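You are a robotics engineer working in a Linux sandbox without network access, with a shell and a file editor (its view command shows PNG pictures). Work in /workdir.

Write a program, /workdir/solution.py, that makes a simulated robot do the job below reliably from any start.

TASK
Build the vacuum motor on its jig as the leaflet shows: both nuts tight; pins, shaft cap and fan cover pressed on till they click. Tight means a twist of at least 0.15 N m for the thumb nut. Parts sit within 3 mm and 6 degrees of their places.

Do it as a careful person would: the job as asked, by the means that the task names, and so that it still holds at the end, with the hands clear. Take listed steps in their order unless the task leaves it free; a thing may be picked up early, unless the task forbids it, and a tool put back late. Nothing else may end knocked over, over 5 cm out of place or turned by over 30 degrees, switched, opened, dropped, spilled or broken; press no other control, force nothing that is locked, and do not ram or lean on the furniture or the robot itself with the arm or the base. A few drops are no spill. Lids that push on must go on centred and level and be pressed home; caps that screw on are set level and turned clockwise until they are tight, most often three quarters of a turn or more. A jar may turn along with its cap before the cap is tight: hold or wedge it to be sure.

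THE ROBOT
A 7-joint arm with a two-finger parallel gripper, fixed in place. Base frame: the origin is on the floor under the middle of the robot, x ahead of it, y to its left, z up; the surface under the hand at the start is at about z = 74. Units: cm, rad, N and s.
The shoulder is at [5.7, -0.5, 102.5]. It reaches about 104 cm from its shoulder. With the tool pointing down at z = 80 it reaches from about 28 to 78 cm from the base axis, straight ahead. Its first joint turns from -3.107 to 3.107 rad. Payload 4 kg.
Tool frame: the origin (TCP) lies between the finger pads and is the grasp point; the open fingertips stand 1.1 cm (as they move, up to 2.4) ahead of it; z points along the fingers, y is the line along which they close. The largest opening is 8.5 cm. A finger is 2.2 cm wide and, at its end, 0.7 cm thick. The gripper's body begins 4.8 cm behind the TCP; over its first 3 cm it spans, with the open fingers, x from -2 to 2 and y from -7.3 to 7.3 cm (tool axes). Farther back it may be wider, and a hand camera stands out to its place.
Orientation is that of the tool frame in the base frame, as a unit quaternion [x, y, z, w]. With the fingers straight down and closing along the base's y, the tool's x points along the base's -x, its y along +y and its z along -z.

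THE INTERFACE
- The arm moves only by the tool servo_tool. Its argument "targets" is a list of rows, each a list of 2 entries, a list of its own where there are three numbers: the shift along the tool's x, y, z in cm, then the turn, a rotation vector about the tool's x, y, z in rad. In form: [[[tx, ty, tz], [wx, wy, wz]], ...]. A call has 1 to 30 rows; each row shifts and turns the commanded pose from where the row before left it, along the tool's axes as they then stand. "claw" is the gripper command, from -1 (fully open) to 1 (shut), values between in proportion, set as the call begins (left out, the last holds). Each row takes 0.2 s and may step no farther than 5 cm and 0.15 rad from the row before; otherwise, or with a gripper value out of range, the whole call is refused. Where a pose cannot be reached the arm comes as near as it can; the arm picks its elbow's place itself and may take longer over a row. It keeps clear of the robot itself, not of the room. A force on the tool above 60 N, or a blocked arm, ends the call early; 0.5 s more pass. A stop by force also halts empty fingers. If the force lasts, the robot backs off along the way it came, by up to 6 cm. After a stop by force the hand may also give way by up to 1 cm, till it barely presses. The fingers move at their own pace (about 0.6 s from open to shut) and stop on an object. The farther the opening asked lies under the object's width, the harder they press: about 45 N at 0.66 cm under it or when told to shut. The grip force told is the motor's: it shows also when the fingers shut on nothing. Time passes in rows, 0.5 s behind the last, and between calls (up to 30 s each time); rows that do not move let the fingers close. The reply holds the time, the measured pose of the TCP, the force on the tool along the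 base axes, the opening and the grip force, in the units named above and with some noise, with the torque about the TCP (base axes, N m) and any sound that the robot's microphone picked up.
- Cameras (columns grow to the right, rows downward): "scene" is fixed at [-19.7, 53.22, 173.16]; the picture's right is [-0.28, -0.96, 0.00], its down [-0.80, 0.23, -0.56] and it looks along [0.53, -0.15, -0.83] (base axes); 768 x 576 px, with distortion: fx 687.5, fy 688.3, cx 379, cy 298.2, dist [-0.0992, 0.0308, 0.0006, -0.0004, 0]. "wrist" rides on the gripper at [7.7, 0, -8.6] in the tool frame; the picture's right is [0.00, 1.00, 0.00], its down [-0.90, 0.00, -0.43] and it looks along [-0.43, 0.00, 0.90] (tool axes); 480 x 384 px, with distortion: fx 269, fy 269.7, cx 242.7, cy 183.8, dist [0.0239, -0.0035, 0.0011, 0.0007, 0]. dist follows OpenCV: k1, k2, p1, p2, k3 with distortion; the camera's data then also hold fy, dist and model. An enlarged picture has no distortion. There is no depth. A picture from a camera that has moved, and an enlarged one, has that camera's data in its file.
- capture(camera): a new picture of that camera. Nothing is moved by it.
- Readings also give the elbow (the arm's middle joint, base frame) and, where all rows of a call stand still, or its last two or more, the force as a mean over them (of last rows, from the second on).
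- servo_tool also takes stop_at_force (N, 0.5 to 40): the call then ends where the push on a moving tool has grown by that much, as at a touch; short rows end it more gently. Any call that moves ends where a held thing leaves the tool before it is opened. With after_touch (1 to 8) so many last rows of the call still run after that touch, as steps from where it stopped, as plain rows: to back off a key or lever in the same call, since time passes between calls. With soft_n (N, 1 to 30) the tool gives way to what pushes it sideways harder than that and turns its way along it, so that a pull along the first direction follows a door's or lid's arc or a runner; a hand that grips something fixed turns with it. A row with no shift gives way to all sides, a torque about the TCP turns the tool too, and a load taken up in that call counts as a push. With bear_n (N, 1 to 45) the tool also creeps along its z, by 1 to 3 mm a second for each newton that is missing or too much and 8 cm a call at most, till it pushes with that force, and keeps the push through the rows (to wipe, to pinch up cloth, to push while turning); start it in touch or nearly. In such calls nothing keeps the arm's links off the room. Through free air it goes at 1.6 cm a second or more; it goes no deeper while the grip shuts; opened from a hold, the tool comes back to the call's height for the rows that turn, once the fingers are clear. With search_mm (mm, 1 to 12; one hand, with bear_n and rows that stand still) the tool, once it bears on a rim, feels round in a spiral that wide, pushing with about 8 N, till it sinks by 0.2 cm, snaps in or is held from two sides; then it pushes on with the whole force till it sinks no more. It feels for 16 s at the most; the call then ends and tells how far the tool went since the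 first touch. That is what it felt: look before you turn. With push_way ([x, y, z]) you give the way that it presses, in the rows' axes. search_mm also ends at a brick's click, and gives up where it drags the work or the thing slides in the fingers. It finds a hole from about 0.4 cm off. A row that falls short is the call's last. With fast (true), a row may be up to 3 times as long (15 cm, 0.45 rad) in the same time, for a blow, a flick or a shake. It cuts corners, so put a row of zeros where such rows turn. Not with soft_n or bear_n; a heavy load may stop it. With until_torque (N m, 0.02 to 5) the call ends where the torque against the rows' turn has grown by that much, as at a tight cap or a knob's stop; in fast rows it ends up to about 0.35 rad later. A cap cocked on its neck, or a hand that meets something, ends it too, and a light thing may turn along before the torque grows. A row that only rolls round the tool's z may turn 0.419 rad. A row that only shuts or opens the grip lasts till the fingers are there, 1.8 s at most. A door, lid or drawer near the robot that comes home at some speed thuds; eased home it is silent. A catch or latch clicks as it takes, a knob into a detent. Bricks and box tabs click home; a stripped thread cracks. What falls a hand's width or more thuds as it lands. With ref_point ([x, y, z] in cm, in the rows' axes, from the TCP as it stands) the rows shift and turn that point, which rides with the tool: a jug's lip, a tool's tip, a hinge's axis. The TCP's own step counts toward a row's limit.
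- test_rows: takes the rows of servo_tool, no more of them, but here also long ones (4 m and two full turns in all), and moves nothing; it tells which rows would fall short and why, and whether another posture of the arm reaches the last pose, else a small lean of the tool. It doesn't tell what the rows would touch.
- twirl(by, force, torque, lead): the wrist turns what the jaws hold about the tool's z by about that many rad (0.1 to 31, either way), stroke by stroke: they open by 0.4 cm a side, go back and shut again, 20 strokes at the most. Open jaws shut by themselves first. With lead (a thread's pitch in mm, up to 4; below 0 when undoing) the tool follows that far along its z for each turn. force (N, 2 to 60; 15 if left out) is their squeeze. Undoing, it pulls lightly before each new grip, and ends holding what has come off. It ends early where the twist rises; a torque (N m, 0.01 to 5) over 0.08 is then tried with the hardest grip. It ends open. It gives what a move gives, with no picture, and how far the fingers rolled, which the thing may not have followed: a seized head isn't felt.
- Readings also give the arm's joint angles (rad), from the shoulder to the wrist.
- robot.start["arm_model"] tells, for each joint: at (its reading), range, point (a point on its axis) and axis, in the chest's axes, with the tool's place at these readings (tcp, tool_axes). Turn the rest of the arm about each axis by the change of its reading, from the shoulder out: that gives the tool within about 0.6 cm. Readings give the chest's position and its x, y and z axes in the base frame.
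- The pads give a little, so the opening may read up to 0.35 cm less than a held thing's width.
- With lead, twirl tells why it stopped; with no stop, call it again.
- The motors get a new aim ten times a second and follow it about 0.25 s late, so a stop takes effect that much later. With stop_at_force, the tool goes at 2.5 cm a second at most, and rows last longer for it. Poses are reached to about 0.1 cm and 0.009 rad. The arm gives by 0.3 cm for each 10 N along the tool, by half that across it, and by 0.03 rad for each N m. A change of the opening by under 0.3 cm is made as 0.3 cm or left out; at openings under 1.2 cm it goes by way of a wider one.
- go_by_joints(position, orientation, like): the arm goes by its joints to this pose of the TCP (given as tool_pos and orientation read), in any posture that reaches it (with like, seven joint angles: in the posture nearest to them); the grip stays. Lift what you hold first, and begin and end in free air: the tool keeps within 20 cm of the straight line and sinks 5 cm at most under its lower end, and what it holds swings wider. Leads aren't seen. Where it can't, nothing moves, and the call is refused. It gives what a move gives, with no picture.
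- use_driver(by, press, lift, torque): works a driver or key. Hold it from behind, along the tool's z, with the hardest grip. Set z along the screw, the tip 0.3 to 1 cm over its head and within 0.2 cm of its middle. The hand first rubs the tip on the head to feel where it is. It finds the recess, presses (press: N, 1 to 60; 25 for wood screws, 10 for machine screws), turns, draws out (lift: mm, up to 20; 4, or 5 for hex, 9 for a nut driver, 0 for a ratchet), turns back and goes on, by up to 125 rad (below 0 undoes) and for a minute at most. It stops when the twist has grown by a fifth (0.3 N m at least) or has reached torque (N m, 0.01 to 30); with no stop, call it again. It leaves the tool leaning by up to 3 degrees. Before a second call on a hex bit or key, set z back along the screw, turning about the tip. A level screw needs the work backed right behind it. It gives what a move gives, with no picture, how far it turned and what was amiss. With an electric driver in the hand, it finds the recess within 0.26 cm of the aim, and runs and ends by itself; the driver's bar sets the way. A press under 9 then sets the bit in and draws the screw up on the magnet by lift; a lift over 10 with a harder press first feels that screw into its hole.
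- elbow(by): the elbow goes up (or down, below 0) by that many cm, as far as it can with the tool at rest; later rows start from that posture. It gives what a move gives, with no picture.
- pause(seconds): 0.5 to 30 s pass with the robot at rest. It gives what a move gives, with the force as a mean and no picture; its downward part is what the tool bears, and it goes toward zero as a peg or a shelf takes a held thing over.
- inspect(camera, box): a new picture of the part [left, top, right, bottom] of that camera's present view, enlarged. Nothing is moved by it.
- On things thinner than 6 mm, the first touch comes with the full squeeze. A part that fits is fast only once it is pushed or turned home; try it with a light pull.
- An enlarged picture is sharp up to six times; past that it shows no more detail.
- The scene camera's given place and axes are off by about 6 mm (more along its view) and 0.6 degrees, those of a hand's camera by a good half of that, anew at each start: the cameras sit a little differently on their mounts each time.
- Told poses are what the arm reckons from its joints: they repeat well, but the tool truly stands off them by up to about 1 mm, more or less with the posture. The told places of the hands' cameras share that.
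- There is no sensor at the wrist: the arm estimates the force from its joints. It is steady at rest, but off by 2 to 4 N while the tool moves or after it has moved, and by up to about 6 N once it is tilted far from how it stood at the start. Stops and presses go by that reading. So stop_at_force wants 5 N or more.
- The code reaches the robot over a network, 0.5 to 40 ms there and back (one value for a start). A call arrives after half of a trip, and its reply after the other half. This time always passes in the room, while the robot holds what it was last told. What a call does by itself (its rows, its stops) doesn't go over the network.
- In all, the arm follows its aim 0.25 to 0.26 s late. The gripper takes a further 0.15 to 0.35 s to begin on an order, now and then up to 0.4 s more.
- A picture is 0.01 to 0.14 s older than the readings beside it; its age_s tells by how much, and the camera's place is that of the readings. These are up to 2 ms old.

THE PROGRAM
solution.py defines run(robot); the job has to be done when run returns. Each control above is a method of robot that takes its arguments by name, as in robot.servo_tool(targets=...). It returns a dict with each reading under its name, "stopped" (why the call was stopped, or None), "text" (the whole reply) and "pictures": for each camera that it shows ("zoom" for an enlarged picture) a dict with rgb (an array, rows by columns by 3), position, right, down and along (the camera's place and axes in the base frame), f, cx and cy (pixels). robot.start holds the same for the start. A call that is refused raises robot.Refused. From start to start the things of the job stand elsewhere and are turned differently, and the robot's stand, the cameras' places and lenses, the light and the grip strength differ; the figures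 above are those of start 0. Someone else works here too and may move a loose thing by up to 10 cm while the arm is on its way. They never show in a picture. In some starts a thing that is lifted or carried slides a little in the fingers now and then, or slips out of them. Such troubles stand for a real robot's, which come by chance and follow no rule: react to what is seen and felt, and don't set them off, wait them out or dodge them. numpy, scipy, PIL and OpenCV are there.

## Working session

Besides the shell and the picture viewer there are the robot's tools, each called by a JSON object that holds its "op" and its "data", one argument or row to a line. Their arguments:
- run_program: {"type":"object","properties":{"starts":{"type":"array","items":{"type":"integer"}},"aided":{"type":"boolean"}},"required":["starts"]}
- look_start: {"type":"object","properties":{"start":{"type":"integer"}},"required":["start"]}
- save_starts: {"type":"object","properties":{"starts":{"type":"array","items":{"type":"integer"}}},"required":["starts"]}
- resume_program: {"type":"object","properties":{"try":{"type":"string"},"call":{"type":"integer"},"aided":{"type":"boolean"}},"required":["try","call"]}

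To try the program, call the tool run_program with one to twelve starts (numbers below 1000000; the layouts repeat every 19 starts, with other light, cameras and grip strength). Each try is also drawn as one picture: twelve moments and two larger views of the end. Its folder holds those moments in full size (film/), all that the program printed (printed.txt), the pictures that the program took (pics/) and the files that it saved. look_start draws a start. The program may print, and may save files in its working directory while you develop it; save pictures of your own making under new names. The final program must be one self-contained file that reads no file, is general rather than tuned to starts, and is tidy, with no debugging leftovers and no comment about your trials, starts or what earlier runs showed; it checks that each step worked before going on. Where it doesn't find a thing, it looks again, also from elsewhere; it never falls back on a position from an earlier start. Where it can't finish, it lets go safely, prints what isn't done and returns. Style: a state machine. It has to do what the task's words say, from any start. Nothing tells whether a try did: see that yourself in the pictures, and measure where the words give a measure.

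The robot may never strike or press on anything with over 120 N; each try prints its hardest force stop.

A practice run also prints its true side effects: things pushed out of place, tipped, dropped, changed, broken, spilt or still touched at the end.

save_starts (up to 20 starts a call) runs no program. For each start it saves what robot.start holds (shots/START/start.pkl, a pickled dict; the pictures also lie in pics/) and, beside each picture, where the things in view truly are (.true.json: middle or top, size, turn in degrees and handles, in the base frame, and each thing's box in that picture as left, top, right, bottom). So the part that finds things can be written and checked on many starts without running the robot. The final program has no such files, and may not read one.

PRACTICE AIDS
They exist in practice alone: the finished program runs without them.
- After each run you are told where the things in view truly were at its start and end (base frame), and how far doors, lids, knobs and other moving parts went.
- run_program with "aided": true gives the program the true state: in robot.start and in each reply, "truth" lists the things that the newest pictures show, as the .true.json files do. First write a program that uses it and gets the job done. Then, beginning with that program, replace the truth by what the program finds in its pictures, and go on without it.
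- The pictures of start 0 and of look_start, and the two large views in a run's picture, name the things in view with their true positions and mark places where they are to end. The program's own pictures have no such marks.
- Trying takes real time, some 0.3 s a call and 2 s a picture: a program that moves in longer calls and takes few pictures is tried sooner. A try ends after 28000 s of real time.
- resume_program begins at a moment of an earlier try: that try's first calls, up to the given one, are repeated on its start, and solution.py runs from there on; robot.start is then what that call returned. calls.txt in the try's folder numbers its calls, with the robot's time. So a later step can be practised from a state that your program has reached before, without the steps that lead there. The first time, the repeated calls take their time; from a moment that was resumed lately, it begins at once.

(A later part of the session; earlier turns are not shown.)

```bash
cd /workdir && awk '/^#318 /{f=1} /^#334 /{f=0} f' runs/038_start34/log.txt | cut -c1-420; grep -h "REFUSED" runs/03[4-7]*/log.txt | cut -c1-400
```

```text
#318 servo 2 {'stop_at_force': 15} t 619.2 [46.59, 16.74, 78.19] F [0.9, 2.0, 1.5] o 2.16 q   
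#319 servo 4 {'stop_at_force': 12} t 620.5 [46.64, 16.82, 76.77] F [0.0, -0.5, 2.0] o 2.16 q   
#320 servo 1 {'claw': 1.0} t 621.9 [46.64, 16.82, 76.77] F [0.1, -0.5, 2.1] o 1.16 q   
FIT f0321_129 trace lock pin step [-0.036 -0.055  0.     0.     0.     0.031] borne 0.65 [49.627 16.114 74.581] yaw 157.8 tilt 90.0
FIT f0321_130 trace lock pin step [-0.023  0.035 -0.    -0.    -0.     0.001] borne 0.66 [49.623 16.097 74.583] yaw -151.1 tilt 90.0
FIT f0321_131 trace lock pin step [-0.023  0.035 -0.    -0.    -0.     0.001] borne 0.66 [49.623 16.097 74.583] yaw -115.0 tilt 90.0
#322 servo 2  t 623.0 [46.63, 16.85, 79.73] F [3.5, 1.1, -0.3] o 1.16 q   
STATE carry #322 [first lock pin] lock pin 
#323 servo 5  t 625.1 [46.63, 16.86, 92.33] F [3.2, -2.6, -1.6] o 1.16 q   
#323+ go_by_joints REFUSED it found no way there; nothing moved {'position': [64.24, 24.01, 93.08], 'orientation': [0.81, -0.44, 0.13, -0.36], 'like': [0.31, 0.56, 0.12, 1.87, -1.72, 0.39, 0.32]}
#324 servo 2  t 626.2 [46.64, 16.81, 95.34] F [1.9, -1.5, 0.3] o 1.16 q   
#324+ go_by_joints REFUSED it found no way there; nothing moved {'position': [64.51, 22.22, 98.19], 'orientation': [0.84, -0.38, 0.27, -0.29], 'like': [0.29, 0.42, -0.08, 1.91, -1.95, -0.0, 0.75]}
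#325 servo 4  t 627.7 [46.72, 16.78, 107.29] F [0.2, -0.9, -0.3] o 1.16 q   
#326 go_by 0 {'like': [0.28, 0.24, -0.11, 1.71, -2.11, -0.25, 0.96]} t 631.5 [69.4, 19.32, 116.77] F [3.5, -0.2, 1.4] o 1.16 q [0.3, 0.2, -0.1, 1.7, -2.1, -0.2, 1.0]  
#326+ go_by_joints REFUSED it found no way there; nothing moved {'position': [74.68, 20.63, 117.42], 'orientation': [0.64, -0.5, 0.13, -0.57], 'like': [0.01, 0.43, -0.05, 1.57, -1.58, 0.58, -0.16]}
SAY first lock pin: the arm does not get there
STATE recover #326 [first lock pin] lock pin the arm does not get there
STATE carry #326 [first lock pin] lock pin 
#326+ go_by_joints REFUSED it found no way there; nothing moved {'position': [74.7, 21.38, 120.63], 'orientation': [0.64, -0.48, 0.15, -0.58], 'like': [0.04, 0.4, -0.03, 1.55, -1.62, 0.58, -0.13]}
#327 servo 2  t 632.9 [69.41, 19.27, 119.8] F [3.0, -0.2, -1.8] o 1.16 q   
#327+ go_by_joints REFUSED it found no way there; nothing moved {'position': [75.88, 21.88, 133.26], 'orientation': [-0.59, 0.43, -0.18, 0.66], 'like': [0.04, 0.36, -0.03, 1.42, -1.74, 0.61, -0.09]}
#328 servo 4  t 634.5 [69.37, 19.2, 131.78] F [2.4, -0.3, 1.0] o 1.16 q   
#329 go_by 0 {'like': [0.05, 0.31, -0.15, 1.11, -2.15, 0.13, 0.45]} t 639.0 [77.73, 15.72, 154.78] F [0.9, 0.7, -1.5] o 1.16 q [0.1, 0.3, -0.1, 1.1, -2.2, 0.2, 0.5]  
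#329+ go_by_joints REFUSED it found no way there; nothing moved {'position': [72.57, 20.99, 153.52], 'orientation': [-0.52, 0.36, -0.05, 0.77], 'like': [-0.1, 0.42, -0.07, 0.94, -1.6, 0.91, -0.68]}
SAY first lock pin: the arm does not get there
STATE recover #329 [first lock pin] lock pin the arm does not get there
STATE carry #329 [first lock pin] lock pin 
#330 go_by 0 {'like': [-0.08, 0.47, -0.05, 1.3, -1.65, 0.73, -0.31]} t 642.6 [79.17, 17.45, 131.48] F [1.3, 0.5, -1.4] o 1.16 q [-0.1, 0.5, -0.1, 1.3, -1.6, 0.7, -0.3]  
#331 go_by 0 {'like': [-0.24, 0.63, 0.0, 1.49, -1.12, 1.29, -1.1]} t 646.3 [63.1, 13.57, 104.88] F [-0.5, -0.8, 0.2] o 1.16 q [-0.2, 0.6, -0.0, 1.5, -1.1, 1.3, -1.1]  
#332 servo 7  t 648.3 [63.07, 13.65, 82.35] F [1.0, -0.4, -0.4] o 1.16 q   
FIT f0333_132 look_in_hand lock pin step [ 0.009 -0.002  0.     0.    -0.     0.001] borne 0.66 [63.6   15.833 79.232] yaw 74.7 tilt 0.1
FIT f0333_133 look_in_hand lock pin step [-0.012 -0.002  0.034  0.001  0.001  0.005] borne 0.67 [63.603 15.864 79.234] yaw 74.5 tilt 0.3
FIT f0334_134 sight work step [-0.023 -0.001 -0.027 -0.    -0.     0.004] borne 0.74 [ 0.03  -0.305 -0.028] yaw 0.3 tilt 0.0
STATE insert #334 [first lock pin] lock pin 
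#335 servo 3 {'stop_at_force': 15} t 649.6 [63.07, 13.55, 81.4] F [-0.3, -1.7, -0.1] o 1.16 q   
#336 servo 3 {'stop_at_force': 15} t 650.7 [63.04, 13.55, 80.71] F [0.5, 0.2, 1.5] o 1.16 q   
#337 servo 5 {'stop_at_force': 10} t 652.2 [63.04, 13.55, 79.61] F [0.3, -0.2, 0.7] o 1.16 q   
INSERTED h 0.82 aside 0.07 tilt 0.004
STATE release #337 [first lock pin] lock pin 
#338 servo 1 {'claw': 0.61} t 653.4 [63.03, 13.55, 79.6] F [0.3, -0.1, 0.7] o 1.64 q   
#339 servo 4  t 654.7 [63.06, 13.56, 83.63] F [-0.3, -1.0, -2.3] o 1.64 q   
STATE check #339 [first lock pin] lock pin 
#340 servo 19  t 659.5 [58.38, 14.3, 88.09] F [3.1, -0.5, -0.3] o 1.64 q   
#342 servo 17  t 663.5 [64.59, 4.72, 81.74] F [1.7, -0.5, 0.9] o 1.64 q   
FIT f0343_135 sight work step [-0.023 -0.019 -0.001 -0.    -0.     0.005] borne 0.57 [ 0.041 -0.384 -0.001] yaw 0.3 tilt 0.0
FIT f0343_136 examine lock pin step [ 0.009 -0.02   0.05   0.002 -0.009  0.   ] borne 0.81 [63.605 15.637 75.758] yaw 75.3 tilt 0.5
FIT f0343_137 examine lock pin step [ 0.012 -0.035 -0.678 -0.003 -0.013  0.   ] borne 0.81 [63.613 15.615 75.78 ] yaw 75.3 tilt 0.8
FIT f0343_138 examine lock pin step [-0.007 -0.04  -0.415 -0.003  0.002 -0.   ] borne 0.42 [63.574 15.611 76.793] yaw 75.3 tilt 0.2
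CHECK stand h 0.05 aside 0.06 tilt 0.009 plan
STATE plan #343 [first lock pin] lock pin 
PLAN lock pin -> first lock pin cost 0.99 w 1.17 tilts 1 0 [63.6 15.6 77.1] [56.7 24.6 78.2] cpu 1.6
STATE grasp #343 [first lock pin] lock pin 
#344 servo 1 {'claw': 0.49} t 666.5 [64.58, 4.76, 81.74] F [1.6, -0.4, 1.0] o 2.11 q   
#345 servo 4  t 668.1 [64.59, 4.78, 89.8] F [0.6, -2.2, -3.5] o 2.11 q   
#346 go_by 0 {'like': [0.27, 0.79, 0.0, 1.14, 0.0, 1.2, 0.0]} t 674.4 [63.52, 15.58, 89.89] F [-0.2, -0.2, 0.4] o 2.11 q [0.3, 0.8, 0.0, 1.1, -0.0, 1.2, 0.0]  
#347 servo 3  t 675.5 [63.57, 15.59, 83.83] F [0.7, -2.1, -1.2] o 2.11 q   
FIT f0348_139 take lock pin step [-0.021  0.006  0.    -0.     0.    -0.   ] borne 0.74 [63.584 15.642 75.758] yaw 75.3 tilt 0.5
#349 servo 2 {'stop_at_force': 15} t 677.3 [63.58, 15.58, 81.29] F [0.7, -1.2, 1.3] o 2.11 q   
#350 servo 4 {'stop_at_force': 12} t 678.6 [63.57, 15.6, 79.81] F [-0.8, -0.5, 1.6] o 2.11 q   
#351 servo 1 {'claw': 1.0} t 679.7 [63.57, 15.59, 79.81] F [-0.7, -0.4, 1.9] o 1.16 q   
FIT f0352_140 trace lock pin step [-0.004 -0.075 -0.    -0.     0.    -0.   ] borne 0.56 [63.587 15.538 75.758] yaw 75.2 tilt 0.5
FIT f0352_141 trace lock pin step [-0.026  0.007  0.001 -0.     0.    -0.   ] borne 0.54 [63.572 15.601 75.773] yaw 75.3 tilt 0.5
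FIT f0352_142 trace lock pin step [-0.026  0.004  0.001  0.     0.    -0.   ] borne 0.55 [63.572 15.604 75.773] yaw 75.3 tilt 0.5
#353 servo 2  t 681.5 [63.55, 15.6, 82.82] F [1.5, -1.1, -0.8] o 1.16 q   
STATE carry #353 [first lock pin] lock pin 
#354 servo 13  t 684.9 [56.7, 24.63, 85.59] F [-0.5, 0.3, 0.2] o 1.16 q   
FIT f0355_143 look_in_hand lock pin step [-0.009  0.001 -0.    -0.     0.001  0.   ] borne 0.67 [56.692 24.621 81.536] yaw 14.7 tilt 0.3
FIT f0355_144 look_in_hand lock pin step [-0.022  0.004  0.013 -0.005  0.004 -0.001] borne 0.68 [56.678 24.62  81.517] yaw 14.8 tilt 0.5
FIT f0356_145 sight work step [ 0.025 -0.028 -0.005 -0.     0.     0.002] borne 0.68 [ 0.074 -0.122 -0.005] yaw 0.1 tilt 0.0
STATE insert #356 [first lock pin] lock pin 
#357 servo 3 {'stop_at_force': 15} t 686.3 [56.72, 24.6, 84.76] F [-0.5, -0.3, 1.4] o 1.16 q   
#358 servo 3 {'stop_at_force': 15} t 687.4 [56.76, 24.59, 84.02] F [-0.5, -0.8, 0.2] o 1.16 q   
#359 servo 6 {'stop_at_force': 10} t 689.3 [56.79, 24.65, 83.34] F [-0.7, -0.7, 3.2] o 1.16 q [0.6, 0.8, 0.2, 1.4, -0.2, 1.0, -1.1] stopped in row 6: the force on the tool changed by as much as was asked; the commanded pose now lies on the row's line, as far along as the tool got {'stopped in row 6': "the force on the tool changed by as much as was asked; the commanded pose now lies on the row's line, as far along as
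#360 servo 5 {'bear_n': 12, 'push_way': [0.0, -0.0, 1.0]} t 690.8 [56.77, 24.6, 82.87] F [-1.0, -1.9, 6.6] o 1.16 q   
   TEXT wrist_force: [-1.0, -1.9, 6.6] / mean force: [-2.57, -1.72, 8.82] / wrist_torque: [0.17, 0.1, 0.17] / grip_force: 47.8
INSERTED h 0.67 aside 0.04 tilt 0.008
STATE release #360 [first lock pin] lock pin 
#361 servo 1 {'claw': 0.61} t 692.4 [56.76, 24.59, 82.86] F [0.5, -1.3, 1.4] o 1.64 q   
#362 servo 4  t 693.7 [56.84, 24.61, 86.62] F [0.0, -0.7, 0.2] o 1.64 q   
STATE check #362 [first lock pin] lock pin 
#363 servo 16  t 697.9 [54.59, 19.69, 90.31] F [0.7, 0.0, -0.9] o 1.64 q   
#365 servo 16  t 701.9 [59.96, 13.45, 80.98] F [-0.4, -0.3, -0.9] o 1.64 q   
FIT f0366_146 sight work step [ 0.032 -0.043  0.009 -0.     0.     0.006] borne 0.41 [ 0.191 -0.345  0.009] yaw 0.3 tilt 0.0
FIT f0366_147 examine lock pin step [ 0.014 -0.037  0.578 -0.007  0.007  0.   ] borne 0.69 [56.776 24.546 78.742] yaw 15.2 tilt 0.6
FIT f0366_148 examine lock pin step [ 0.015 -0.033 -0.168 -0.01   0.007 -0.   ] borne 0.70 [56.776 24.546 78.747] yaw 15.2 tilt 0.7
FIT f0366_149 examine lock pin step [ 0.013 -0.012 -0.915  0.006  0.007  0.   ] borne 0.68 [56.773 24.589 78.75 ] yaw 15.2 tilt 0.5
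CHECK first lock pin h 0.58 aside 0.05 tilt 0.012 press
STATE press #366 [first lock pin] lock pin 
#367 servo 1 {'claw': 1.0} t 704.3 [59.96, 13.45, 81.01] F [-0.3, -0.2, -0.8] o 0.0 q   
#368 servo 6  t 706.4 [59.92, 13.5, 98.37] F [0.9, 0.3, -1.7] o 0.0 q   
#369 go_by 0 {'like': [-0.03, 0.93, -0.42, 1.07, -0.12, 1.46, 0.31]} t 711.5 [58.46, 21.12, 89.93] F [0.9, -0.9, 0.4] o 0.0 q [-0.0, 0.9, -0.4, 1.0, -0.1, 1.4, 0.3]  
#370 go_by 0 {'like': [0.45, 0.66, 0.0, 1.12, 0.0, 1.36, -1.1]} t 716.3 [56.71, 24.58, 98.4] F [-0.7, -0.6, -0.6] o 0.0 q [0.5, 0.7, 0.0, 1.1, -0.0, 1.4, -1.1]  
#371 servo 4  t 717.6 [56.73, 24.58, 88.4] F [1.2, -2.1, -0.6] o 0.0 q   
#372 servo 2 {'stop_at_force': 10} t 719.6 [56.72, 24.57, 85.15] F [1.7, 0.1, 2.1] o 0.0 q   
#373 servo 3 {'stop_at_force': 10} t 720.8 [56.74, 24.59, 84.49] F [-0.7, -1.0, 2.6] o 0.0 q   
#374 servo 7 {'stop_at_force': 8} t 722.7 [56.91, 24.71, 83.71] F [0.5, -0.4, 1.3] o 0.0 q [0.5, 0.8, 0.0, 1.4, -0.0, 1.0, -1.1] stopped in row 7: the force on the tool changed by as much as was asked; the commanded pose now lies on the row's line, as far along as the tool got {'stopped in row 7': "the force on the tool changed by as much as was asked; the commanded pose now lies on the row's line, as far along as th
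#375 servo 4  t 724.1 [56.88, 24.68, 83.69] F [0.9, 0.5, 4.9] o 0.0 q   
#376 servo 4  t 725.4 [56.89, 24.67, 83.68] F [0.1, 0.2, 8.0] o 0.0 q   
#377 servo 4  t 726.7 [56.9, 24.7, 83.67] F [0.4, 0.1, 12.2] o 0.0 q   
#378 servo 4  t 728.0 [56.83, 24.64, 83.63] F [1.0, 0.5, 15.4] o 0.0 q   
#379 servo 4  t 729.4 [56.86, 24.68, 83.57] F [0.6, -0.2, 19.8] o 0.0 q   
#380 servo 4  t 730.7 [56.86, 24.68, 83.53] F [0.2, 0.5, 22.8] o 0.0 q   
#381 servo 4  t 732.0 [56.77, 24.59, 83.09] F [1.0, -0.2, 20.1] o 0.0 q   {'heard': 'snap'}
#382 servo 6  t 733.8 [56.9, 24.65, 84.44] F [-0.7, -0.8, 0.6] o 0.0 q   
#383 servo 1 {'claw': 0.86} t 734.9 [56.89, 24.65, 84.42] F [-0.6, -0.8, 0.6] o 0.6 q   
#384 servo 2  t 735.8 [56.93, 24.69, 87.51] F [0.5, -0.7, 0.0] o 0.6 q   
STATE check #384 [first lock pin] lock pin 
#385 servo 10  t 738.8 [54.94, 23.61, 91.46] F [0.7, 0.0, 0.8] o 0.6 q   
#387 servo 16  t 742.7 [52.71, 15.75, 86.46] F [1.4, 0.0, 1.0] o 0.6 q   
FIT f0388_150 sight work step [-0.005  0.029  0.009 -0.    -0.    -0.002] borne 0.59 [-0.066  0.144  0.008] yaw -0.1 tilt 0.0
FIT f0388_151 examine lock pin step [-0.04  -0.043 -0.069  0.005 -0.001  0.   ] borne 0.76 [56.72  24.577 78.096] yaw 15.1 tilt 0.3
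FIT f0388_152 examine lock pin step [-0.043 -0.05  -0.777  0.005 -0.     0.001] borne 0.76 [56.715 24.571 78.137] yaw 15.1 tilt 0.3
FIT f0388_153 examine lock pin step [ 0.234  0.09  -0.461  0.001  0.024  0.001] borne 0.37 [56.959 24.706 79.203] yaw 15.2 tilt 1.4
CHECK first lock pin h -0.03 aside 0.06 tilt 0.005 accept
STATE accept #388 [first lock pin] lock pin 
SAY first lock pin: done
STATE choose #388 [second lock pin] lock pin 
STATE locate #388 [second lock pin] lock pin 
#389 servo 2  t 744.2 [52.84, 15.67, 89.48] F [0.9, 1.1, -1.6] o 0.6 q   
#390 go_by 0 {'like': [-0.31, 0.86, -0.52, 1.54, -0.04, 0.47, 0.69]} t 746.8 [68.33, 12.93, 84.57] F [-1.0, -0.5, 0.8] o 0.6 q [-0.3, 0.9, -0.6, 1.5, -0.0, 0.5, 0.7]  
#391 go_by 0 {'like': [0.19, 0.95, 0.0, 0.95, -0.0, 0.75, 0.0]} t 749.5 [83.31, 15.08, 89.49] F [0.5, -0.1, 0.0] o 0.6 q [0.2, 1.0, -0.0, 0.9, 0.0, 0.8, -0.0]  
#392 servo 3  t 750.6 [83.23, 15.09, 83.23] F [2.4, 0.5, -1.1] o 0.6 q   
FIT f0393_154 locate lock pin step [-0.031 -0.043  0.    -0.    -0.    -0.011] borne 0.67 [91.713 15.573 74.587] yaw 128.1 tilt 90.0
FIT f0393_155 locate lock pin step [-0.01  -0.05  -0.001 -0.    -0.     0.002] borne 0.36 [89.086 18.683 74.585] yaw 146.4 tilt 90.0
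STATE plan #393 [second lock pin] lock pin 
STATE choose #393 [second lock pin] lock pin 
STATE locate #393 [second lock pin] fan cover 
#394 servo 5  t 782.2 [80.22, 3.71, 93.05] F [1.2, -0.9, -0.7] o 0.6 q   
FIT f0395_156 locate fan cover step [-0.097  0.041 -0.021 -0.     0.     0.   ] borne 0.81 [85.519  4.135 73.99 ] yaw 0.0 tilt 0.0
STATE plan #395 [second lock pin] fan cover 
PLAN fan cover -> mat cost 2.38 w 4.34 tilts 15 15 [85.5  4.1 76.7] [19.5 46.5 74. ] cpu 0.7
STATE grasp #395 [second lock pin] fan cover 
#396 servo 1 {'claw': -0.25} t 784.2 [80.22, 3.75, 93.01] F [1.2, -0.8, -0.8] o 5.36 q   
#397 servo 4  t 785.5 [85.21, 4.02, 84.76] F [0.8, 0.5, 0.2] o 5.36 q   
FIT f0398_157 take fan cover step [-0.062 -0.027 -0.    -0.     0.     0.   ] borne 0.76 [85.458  4.108 73.989] yaw 0.0 tilt 0.0
#399 servo 2 {'stop_at_force': 15} t 787.3 [85.44, 4.12, 82.29] F [1.8, -0.7, -0.2] o 5.36 q   
#400 servo 4 {'stop_at_force': 12} t 788.7 [85.43, 4.11, 80.8] F [-0.7, -1.0, -0.5] o 5.36 q   
#401 servo 1 {'claw': 1.0} t 790.3 [85.43, 4.13, 80.85] F [-0.4, -2.1, -0.7] o 4.44 q   
FIT f0402_158 trace fan cover step [-0.038 -0.011  0.002 -0.     0.     0.   ] borne 0.74 [85.413  4.122 73.991] yaw 0.0 tilt 0.0
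FIT f0402_159 trace fan cover step [-0.036  0.    -0.     0.    -0.    -0.   ] borne 0.75 [85.416  4.124 74.003] yaw 0.0 tilt 0.0
FIT f0402_160 trace fan cover step [-0.036  0.001 -0.     0.    -0.    -0.   ] borne 0.75 [85.416  4.125 74.003] yaw 0.0 tilt 0.0
#403 servo 2  t 791.5 [85.48, 4.12, 83.92] F [0.7, 0.4, -2.1] o 4.44 q   
STATE carry #403 [second lock pin] fan cover 
#404 servo 28  t 798.0 [19.56, 46.61, 82.71] F [-0.9, 0.6, -3.1] o 4.44 q   
FIT f0405_161 look_in_hand fan cover step [-0.004  0.002  0.     0.    -0.    -0.   ] borne 0.82 [19.584 46.609 75.875] yaw 59.9 tilt 0.1
FIT f0405_162 look_in_hand fan cover step [-0.003  0.002 -0.002  0.001 -0.    -0.002] borne 0.81 [19.583 46.609 75.875] yaw 60.0 tilt 0.1
STATE insert #405 [second lock pin] fan cover 
#406 servo 3 {'stop_at_force': 15} t 799.3 [19.54, 46.57, 81.88] F [-1.1, 0.2, -0.6] o 4.44 q   
#407 servo 3 {'stop_at_force': 15} t 800.4 [19.52, 46.51, 81.18] F [1.0, -0.5, -1.2] o 4.44 q   
#408 servo 4 {'stop_at_force': 10} t 801.7 [19.55, 46.66, 80.81] F [0.2, -0.9, 6.3] o 4.44 q   
< truncated lines 151-882 >
...nded pose is now the measured one {'stopped in row 10': 'the held thing left the tool; the commanded pose is now the measured one'}
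#846 servo 1 {'claw': -0.29} t 1905.8 [53.5, 27.9, 92.56] F [1.8, 0.5, 0.0] o 5.52 q   
#847 servo 2  t 1906.7 [53.47, 27.89, 95.59] F [1.6, -1.1, 0.3] o 5.52 q   
STATE check #847 [fan cover] fan cover 
#848 servo 4  t 1908.3 [53.38, 27.92, 105.72] F [-1.6, 0.0, -2.0] o 5.52 q   
#850 servo 13  t 1911.7 [41.23, 30.13, 100.32] F [1.5, -0.3, -0.1] o 5.52 q   
FIT f0851_359 sight work step [-0.011  0.014 -0.032  0.     0.    -0.001] borne 0.59 [-0.031  0.053 -0.032] yaw -0.0 tilt 0.0
FIT f0851_360 examine fan cover step [ 0.212  0.123  0.262  0.002 -0.006  0.   ] borne 0.62 [53.664 28.155 85.722] yaw 14.7 tilt 0.4
FIT f0851_361 examine fan cover step [ 0.177  0.111 -0.565  0.002  0.004  0.   ] borne 0.61 [53.603 28.144 85.815] yaw 14.7 tilt 0.2
FIT f0851_362 examine fan cover step [-0.036  0.035 -0.914 -0.033  0.006 -0.   ] borne 0.31 [53.383 27.972 86.388] yaw 14.7 tilt 2.0
FIT f0851_363 examine fan cover step [-0.181  0.113 -0.626 -0.036 -0.045  0.   ] borne 0.10 [53.376 28.043 87.598] yaw 14.8 tilt 3.3
FIT f0851_364 examine fan cover step [ 0.161 -0.006 -0.186  0.013  0.037  0.   ] borne 0.04 [53.494 28.059 88.955] yaw 14.8 tilt 2.2
FIT f0851_365 examine fan cover step [-0.039  0.017 -0.116 -0.009 -0.003  0.   ] borne -0.00 [53.401 28.023 89.944] yaw 14.7 tilt 0.6
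CHECK fan cover h 0.26 aside 0.26 tilt 0.006 press
STATE press #851 [fan cover] fan cover 
#852 servo 1 {'claw': -0.15} t 1914.7 [41.24, 30.13, 100.32] F [1.5, -0.3, -0.1] o 4.91 q   
#853 servo 11  t 1917.6 [53.44, 27.98, 96.83] F [-0.4, 1.1, 1.7] o 4.91 q   
#854 servo 2 {'stop_at_force': 10} t 1919.7 [53.47, 28.01, 93.5] F [-1.4, 0.0, 0.4] o 4.91 q   
#855 servo 3 {'stop_at_force': 10} t 1920.8 [53.45, 28.02, 92.9] F [-1.0, 0.2, 1.4] o 4.91 q   
#856 servo 6 {'stop_at_force': 8} t 1922.6 [53.48, 28.04, 92.16] F [-2.2, -0.4, 1.3] o 4.91 q [0.5, 0.7, -0.1, 1.3, 0.0, 1.2, -0.0] stopped in row 6: the force on the tool changed by as much as was asked; the commanded pose now lies on the row's line, as far along as the tool got {'stopped in row 6': "the force on the tool changed by as much as was asked; the commanded pose now lies on the row's line, as far along as
#857 servo 4  t 1923.9 [53.48, 28.05, 92.16] F [-2.6, -0.7, 5.0] o 4.91 q   
#858 servo 4  t 1925.2 [53.48, 28.07, 92.14] F [-3.7, -1.4, 9.5] o 4.96 q   
#859 servo 4  t 1926.5 [53.48, 28.06, 92.14] F [-2.9, -0.6, 13.4] o 5.0 q   
#860 servo 4  t 1928.4 [53.51, 28.04, 92.18] F [-2.4, -0.6, 18.6] o 4.68 q   
#861 servo 4  t 1929.7 [53.5, 28.05, 92.17] F [-2.2, -0.4, 22.0] o 4.72 q   
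#862 servo 4  t 1931.0 [53.49, 28.06, 92.16] F [-1.7, -0.8, 26.3] o 4.76 q   
#863 servo 4  t 1932.3 [53.5, 28.03, 92.16] F [-2.4, -0.3, 30.4] o 4.76 q   
#864 servo 4  t 1933.7 [53.48, 28.06, 92.15] F [-1.9, -0.3, 34.8] o 4.8 q   
#865 servo 4  t 1935.0 [53.47, 28.07, 92.14] F [-2.7, -0.7, 37.7] o 4.84 q   
#866 servo 4  t 1936.3 [53.44, 28.1, 92.11] F [-2.5, -1.5, 42.5] o 4.89 q   
#867 servo 4  t 1939.2 [53.5, 28.09, 91.98] F [-0.3, -2.4, 44.9] o 5.28 q   
#868 servo 4  t 1940.5 [53.5, 28.09, 91.97] F [-0.5, -1.4, 47.3] o 5.28 q   
#869 servo 4  t 1941.8 [53.51, 28.07, 91.96] F [0.7, -0.3, 51.3] o 5.32 q   
#870 servo 10  t 1944.2 [53.6, 28.07, 92.74] F [0.8, -0.2, 0.6] o 4.89 q [0.5, 0.7, -0.1, 1.3, 0.0, 1.2, -0.0] stopped in row 10: the held thing left the tool; the commanded pose is now the measured one {'stopped in row 10': 'the held thing left the tool; the commanded pose is now the measured one'}
#871 servo 1 {'claw': -0.29} t 1945.3 [53.58, 28.06, 92.73] F [1.2, 0.5, 1.0] o 5.47 q   
#872 servo 2  t 1946.2 [53.59, 28.06, 95.81] F [-1.7, -1.1, -0.9] o 5.47 q   
STATE check #872 [fan cover] fan cover 
#873 servo 4  t 1947.8 [53.4, 28.0, 105.76] F [-2.7, -0.2, 0.7] o 5.47 q   
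#875 servo 13  t 1951.1 [41.23, 30.2, 100.3] F [2.4, -0.3, -0.1] o 5.47 q   
FIT f0876_366 sight work step [-0.003 -0.006 -0.024  0.     0.    -0.001] borne 0.59 [-0.024  0.035 -0.024] yaw -0.0 tilt 0.0
FIT f0876_367 examine fan cover step [-0.035 -0.025  0.147  0.001 -0.014  0.   ] borne 0.61 [53.436 27.999 85.614] yaw 14.7 tilt 0.8
FIT f0876_368 examine fan cover step [-0.07  -0.005 -0.73   0.    -0.017  0.   ] borne 0.61 [53.408 28.018 85.658] yaw 14.7 tilt 1.0
FIT f0876_369 examine fan cover step [-0.112  0.197 -0.766  0.048 -0.01   0.   ] borne 0.26 [53.348 28.353 86.545] yaw 14.7 tilt 2.8
FIT f0876_370 examine fan cover step [ 0.099  0.097 -0.466 -0.011  0.023  0.   ] borne 0.09 [53.468 28.091 87.762] yaw 14.7 tilt 1.4
FIT f0876_371 examine fan cover step [ 0.199  0.08  -0.241  0.004  0.035  0.   ] borne 0.05 [53.533 28.114 88.908] yaw 14.7 tilt 2.0
FIT f0876_372 examine fan cover step [ 0.049  0.193 -0.281 -0.039  0.009  0.   ] borne 0.04 [53.456 28.11  89.789] yaw 14.7 tilt 2.3
CHECK fan cover h 0.19 aside 0.02 tilt 0.017 press
STATE press #876 [fan cover] fan cover 
#877 servo 1 {'claw': -0.15} t 1954.1 [41.21, 30.21, 100.28] F [2.4, -0.2, 0.0] o 4.89 q   
#878 servo 11  t 1956.9 [53.43, 28.0, 96.8] F [-0.2, 0.1, -0.2] o 4.89 q   
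#879 servo 2 {'stop_at_force': 10} t 1959.0 [53.44, 28.03, 93.47] F [-0.2, 0.3, 0.2] o 4.89 q   
#880 servo 3 {'stop_at_force': 10} t 1960.1 [53.45, 28.07, 92.79] F [-1.6, 0.2, 0.4] o 4.89 q   
#881 servo 6 {'stop_at_force': 8} t 1961.9 [53.48, 28.01, 92.09] F [-0.7, 0.8, 1.2] o 4.89 q [0.5, 0.7, -0.1, 1.3, 0.1, 1.2, -0.0] stopped in row 6: the force on the tool changed by as much as was asked; the commanded pose now lies on the row's line, as far along as the tool got {'stopped in row 6': "the force on the tool changed by as much as was asked; the commanded pose now lies on the row's line, as far along as 
#882 servo 4  t 1963.2 [53.5, 28.03, 92.08] F [-1.2, 0.5, 5.1] o 4.89 q   
#883 servo 4  t 1964.5 [53.5, 28.05, 92.07] F [-0.9, 0.1, 9.4] o 4.91 q   
#884 servo 4  t 1965.9 [53.5, 28.05, 92.06] F [-1.8, -0.4, 12.5] o 4.91 q   
#885 servo 4  t 1967.2 [53.48, 28.05, 92.05] F [-0.8, 0.5, 16.5] o 4.96 q   
#886 servo 4  t 1968.5 [53.49, 28.07, 92.02] F [-1.8, -0.1, 20.9] o 5.0 q   
#887 servo 4  t 1970.3 [53.47, 28.08, 92.06] F [-1.9, -0.4, 25.1] o 4.76 q   
#888 servo 4  t 1971.7 [53.46, 28.07, 92.05] F [-1.7, 0.0, 29.0] o 4.76 q   
#889 servo 4  t 1973.0 [53.42, 28.06, 91.96] F [-2.0, -1.3, 31.0] o 4.8 q   {'heard': 'snap'}
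#890 servo 7  t 1974.8 [53.56, 28.06, 92.83] F [-1.3, -0.3, -0.8] o 4.91 q [0.5, 0.7, -0.1, 1.3, 0.1, 1.2, -0.0] stopped in row 7: the held thing left the tool; the commanded pose is now the measured one {'stopped in row 7': 'the held thing left the tool; the commanded pose is now the measured one'}
#891 servo 1 {'claw': -0.29} t 1975.5 [53.57, 28.06, 92.8] F [-1.2, -0.3, -1.1] o 5.52 q   
#892 servo 2  t 1976.5 [53.52, 28.01, 95.81] F [1.6, 1.4, 1.2] o 5.52 q   
STATE check #892 [fan cover] fan cover 
#893 servo 4  t 1978.1 [53.04, 27.8, 105.63] F [-0.1, -1.8, -0.3] o 5.52 q   
#895 servo 13  t 1981.5 [40.96, 30.06, 100.14] F [1.1, 0.1, -0.1] o 5.52 q   
FIT f0896_373 sight work step [-0.012 -0.002 -0.018  0.     0.    -0.001] borne 0.63 [-0.029  0.032 -0.018] yaw -0.0 tilt 0.0
FIT f0896_374 examine fan cover step [ 0.021 -0.02   0.011 -0.    -0.014 -0.   ] borne 0.59 [53.48  27.999 85.485] yaw 14.7 tilt 0.8
FIT f0896_375 examine fan cover step [-0.055 -0.001 -0.835  0.004 -0.02   0.   ] borne 0.61 [53.421 28.031 85.56 ] yaw 14.7 tilt 1.2
FIT f0896_376 examine fan cover step [-0.079  0.053 -0.458 -0.004 -0.025 -0.   ] borne 0.16 [53.409 28.063 86.857] yaw 14.7 tilt 1.5
FIT f0896_377 examine fan cover step [-0.054  0.121 -0.201 -0.011  0.005  0.   ] borne 0.05 [53.351 28.113 88.033] yaw 14.7 tilt 0.7
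FIT f0896_378 examine fan cover step [ 0.012  0.077 -0.188 -0.003  0.014  0.   ] borne 0.03 [53.394 28.091 88.966] yaw 14.7 tilt 0.8
FIT f0896_379 examine fan cover step [ 0.016  0.185 -0.451 -0.029  0.009  0.   ] borne 0.05 [53.411 28.129 89.625] yaw 14.7 tilt 1.7
CHECK fan cover h 0.09 aside 0.01 tilt 0.020 accept
STATE accept #896 [fan cover] fan cover 
SAY fan cover: done
STATE choose #896 [inlet seal] fan cover 
STATE locate #896 [inlet seal] inlet seal 
#897 go_by 0 {'like': [0.87, 0.35, 0.13, 2.0, 0.49, 0.69, -1.05]} t 1986.1 [43.18, 21.66, 91.34] F [2.8, 1.2, 0.5] o 5.52 q [0.9, 0.3, 0.1, 2.0, 0.5, 0.7, -1.1]  
#898 go_by 0 {'like': [0.28, 0.43, 0.0, 2.03, -0.0, 0.44, 0.0]} t 1989.9 [49.02, 12.38, 86.42] F [2.5, 2.1, -1.7] o 5.52 q [0.3, 0.4, -0.0, 2.0, 0.0, 0.4, -0.0]  
FIT f0899_380 locate inlet seal step [-0.069 -0.123  0.02  -0.     0.     0.   ] borne 0.75 [54.084 13.777 73.969] yaw 0.0 tilt 0.0
STATE plan #899 [inlet seal] inlet seal 
PLAN inlet seal -> inlet seal cost 1.30 w 0.92 tilts 0 0 [54.1 13.8 74.5] [53.4 28.  89.9] cpu 2.1
STATE grasp #899 [inlet seal] inlet seal 
#900 servo 1 {'claw': 0.55} t 1993.4 [49.01, 12.39, 86.41] F [2.5, 2.2, -1.7] o 1.92 q   
#901 go_by 0 {'like': [0.23, 0.72, 0.0, 1.63, -0.0, 0.78, 0.03]} t 1995.3 [54.7, 11.42, 80.84] F [-0.7, 0.0, 0.9] o 1.92 q [0.2, 0.7, -0.0, 1.6, 0.0, 0.8, 0.0]  
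FIT f0902_381 take inlet seal step [-0.028  0.042  0.002  0.     0.    -0.   ] borne 0.72 [54.056 13.819 73.971] yaw -0.0 tilt 0.0
#903 servo 2 {'stop_at_force': 15} t 1997.1 [54.68, 11.44, 78.39] F [-0.8, -1.5, 0.8] o 1.92 q   
#904 servo 5 {'stop_at_force': 12} t 1998.7 [54.67, 11.46, 76.88] F [-0.8, 0.2, 1.5] o 1.92 q   
#905 servo 1 {'claw': 1.0} t 1999.8 [54.68, 11.46, 76.89] F [-0.5, 0.1, 1.7] o 0.88 q   
FIT f0906_382 trace inlet seal step [-0.096  0.007  0.002  0.    -0.    -0.   ] borne 0.59 [53.961 13.821 73.972] yaw -0.0 tilt 0.0
FIT f0906_383 trace inlet seal step [-0.081 -0.023 -0.002  0.    -0.    -0.004] borne 0.65 [53.98  13.82  74.025] yaw 0.2 tilt 0.1
FIT f0906_384 trace inlet seal step [-0.097 -0.002 -0.001  0.024  0.    -0.002] borne 0.70 [54.004 13.824 74.078] yaw -0.7 tilt 1.2
#907 servo 2  t 2000.9 [54.7, 11.49, 79.88] F [1.3, 1.4, -0.3] o 0.88 q   
STATE carry #907 [inlet seal] inlet seal 
#908 servo 9  t 2003.4 [54.68, 25.93, 95.79] F [0.2, 0.9, -1.4] o 0.88 q   
FIT f0909_385 look_in_hand inlet seal step [-0.004 -0.001  0.     0.002 -0.    -0.   ] borne 0.82 [53.457 28.013 92.937] yaw 14.5 tilt 0.2
FIT f0909_386 look_in_hand inlet seal step [-0.003 -0.001  0.005  0.003 -0.001 -0.   ] borne 0.82 [53.454 28.013 92.932] yaw 14.5 tilt 0.1
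FIT f0910_387 sight work step [ 0.02   0.029  0.005 -0.     0.     0.   ] borne 0.54 [0.03  0.011 0.005] yaw 0.0 tilt 0.0
STATE insert #910 [inlet seal] inlet seal 
#911 servo 3 {'stop_at_force': 15} t 2005.1 [54.68, 26.03, 94.92] F [-1.0, 1.4, -1.9] o 0.88 q   
#912 servo 3 {'stop_at_force': 15} t 2006.2 [54.72, 25.96, 94.19] F [-0.9, 2.3, -1.5] o 0.88 q   
#913 servo 4 {'stop_at_force': 10} t 2007.5 [54.71, 25.99, 93.64] F [-1.1, 1.5, 3.1] o 0.88 q   
#914 servo 5 {'bear_n': 12, 'push_way': [0.0, -0.02, 1.0]} t 2009.1 [54.76, 25.96, 93.37] F [-4.2, -0.6, 12.3] o 0.88 q   
   TEXT wrist_force: [-4.2, -0.6, 12.3] / mean force: [-3.18, 0.04, 8.73] / wrist_torque: [-0.07, -0.1, 0.24] / grip_force: 48.0
INSERTED h 0.66 aside 0.07 tilt 0.007
STATE release #914 [inlet seal] inlet seal 
#915 servo 1 {'claw': 0.67} t 2011.1 [54.81, 25.94, 93.39] F [-1.2, 0.8, -0.7] o 1.36 q   
#916 servo 4  t 2012.5 [54.68, 25.97, 96.57] F [-0.5, 0.3, -2.2] o 1.36 q   
STATE check #916 [inlet seal] inlet seal 
#917 servo 8  t 2014.9 [50.84, 20.35, 101.32] F [-1.3, 0.3, -2.4] o 1.36 q   
#919 go_by 0 {'like': [0.55, 0.41, -0.23, 1.92, 0.5, 0.95, -0.66]} t 2021.0 [40.69, 18.42, 90.38] F [-2.4, 0.1, -0.5] o 1.36 q [0.6, 0.4, -0.2, 1.9, 0.5, 0.9, -0.6]  
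#920 go_by 0 {'like': [1.29, 0.48, 0.0, 2.12, 1.34, 1.03, -2.5]} t 2027.0 [41.48, 30.09, 96.1] F [2.3, 1.0, -0.5] o 1.36 q [1.3, 0.5, -0.0, 2.1, 1.3, 1.0, -2.5]  
FIT f0921_388 sight work step [ 0.021 -0.021 -0.022  0.     0.     0.   ] borne 0.64 [ 0.021 -0.021 -0.022] yaw 0.0 tilt 0.0
FIT f0921_389 examine inlet seal step [0.078 0.004 0.689 0.02  0.029 0.   ] borne 0.82 [53.504 28.016 90.539] yaw 14.7 tilt 2.0
FIT f0921_390 examine inlet seal step [ 0.068 -0.001  0.144  0.014  0.033  0.   ] borne 0.81 [53.491 28.007 90.544] yaw 14.7 tilt 2.0
FIT f0921_391 examine inlet seal step [ 0.065  0.003 -0.396  0.017  0.032  0.   ] borne 0.82 [53.488 28.013 90.554] yaw 14.7 tilt 2.0
CHECK inlet seal h 0.69 aside 0.07 tilt 0.035 press
STATE press #921 [inlet seal] inlet seal 
#922 servo 1 {'claw': -0.13} t 2029.9 [41.53, 30.04, 96.06] F [2.1, 0.9, -0.5] o 4.76 q   
#923 servo 17  t 2034.1 [53.44, 27.94, 98.28] F [-1.1, -1.3, 0.5] o 4.76 q   
#924 servo 2 {'stop_at_force': 10} t 2036.2 [53.47, 27.91, 94.91] F [-1.0, -0.7, 2.6] o 4.76 q   
#925 servo 3 {'stop_at_force': 10} t 2037.3 [53.45, 27.97, 94.34] F [-1.0, -0.8, 1.9] o 4.76 q   
#926 servo 7 {'stop_at_force': 8} t 2039.1 [53.36, 28.0, 93.52] F [1.7, -1.8, 1.6] o 4.76 q [0.3, 0.7, -0.4, 1.3, 0.2, 1.2, -0.1] stopped in row 6: the force on the tool changed by as much as was asked; the commanded pose now lies on the row's line, as far along as the tool got {'stopped in row 6': "the force on the tool changed by as much as was asked; the commanded pose now lies on the row's line, as far along as t
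#927 servo 4  t 2040.4 [53.46, 28.03, 93.51] F [0.1, -1.7, 5.8] o 4.8 q   
#928 servo 4  t 2041.7 [53.46, 28.02, 93.5] F [-0.2, -0.8, 8.7] o 4.8 q   
#929 servo 4  t 2043.1 [53.46, 28.01, 93.34] F [-0.6, -0.9, 10.8] o 4.8 q   
#930 servo 4  t 2044.4 [53.43, 27.98, 92.93] F [1.4, 0.5, 9.9] o 4.8 q   
#931 servo 4  t 2045.7 [53.45, 27.97, 92.92] F [-1.5, -0.7, 15.0] o 4.84 q   
#932 servo 4  t 2047.0 [53.44, 27.97, 92.91] F [-0.8, -1.0, 17.8] o 4.84 q   
#933 servo 5  t 2048.6 [53.41, 28.05, 94.2] F [0.4, 0.6, -0.3] o 4.76 q   
#934 servo 1 {'claw': -0.27} t 2049.7 [53.41, 28.05, 94.21] F [0.5, 0.6, -0.3] o 5.36 q   
#935 servo 2  t 2050.6 [53.4, 28.03, 97.19] F [0.8, 0.0, 1.9] o 5.36 q   
STATE check #935 [inlet seal] inlet seal 
#936 servo 3  t 2052.1 [52.1, 27.13, 104.16] F [1.9, -0.3, -0.9] o 5.36 q   
#938 servo 12  t 2055.1 [43.14, 29.76, 99.09] F [1.8, 0.6, -0.1] o 5.36 q   
FIT f0939_392 sight work step [-0.021  0.004 -0.047 -0.    -0.    -0.   ] borne 0.69 [-0.021  0.004 -0.047] yaw -0.0 tilt 0.0
FIT f0939_393 examine inlet seal step [ 0.053  0.001 -0.054 -0.026  0.009 -0.   ] borne 0.81 [53.467 27.994 89.771] yaw 14.7 tilt 1.6
FIT f0939_394 examine inlet seal step [ 0.052  0.003 -0.585 -0.025  0.014 -0.   ] borne 0.80 [53.463 27.996 89.791] yaw 14.7 tilt 1.7
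FIT f0939_395 examine inlet seal step [-0.072 -0.003 -0.967  0.004  0.004  0.   ] borne 0.72 [53.344 28.004 89.958] yaw 14.7 tilt 0.3
CHECK inlet seal h -0.05 aside 0.05 tilt 0.027 accept
STATE accept #939 [inlet seal] inlet seal 
SAY inlet seal: done
STATE choose #939 [] inlet seal 
SAY The motor is built.
#136+ go_by_joints REFUSED it found no way there; nothing moved {'position': [53.91, 10.35, 115.53], 'orientation': [0.72, -0.28, -0.11, 0.62], 'like': [0.62, 0.84, 0.32, 1.13, 0.87, 1.55, -0.91]}
```

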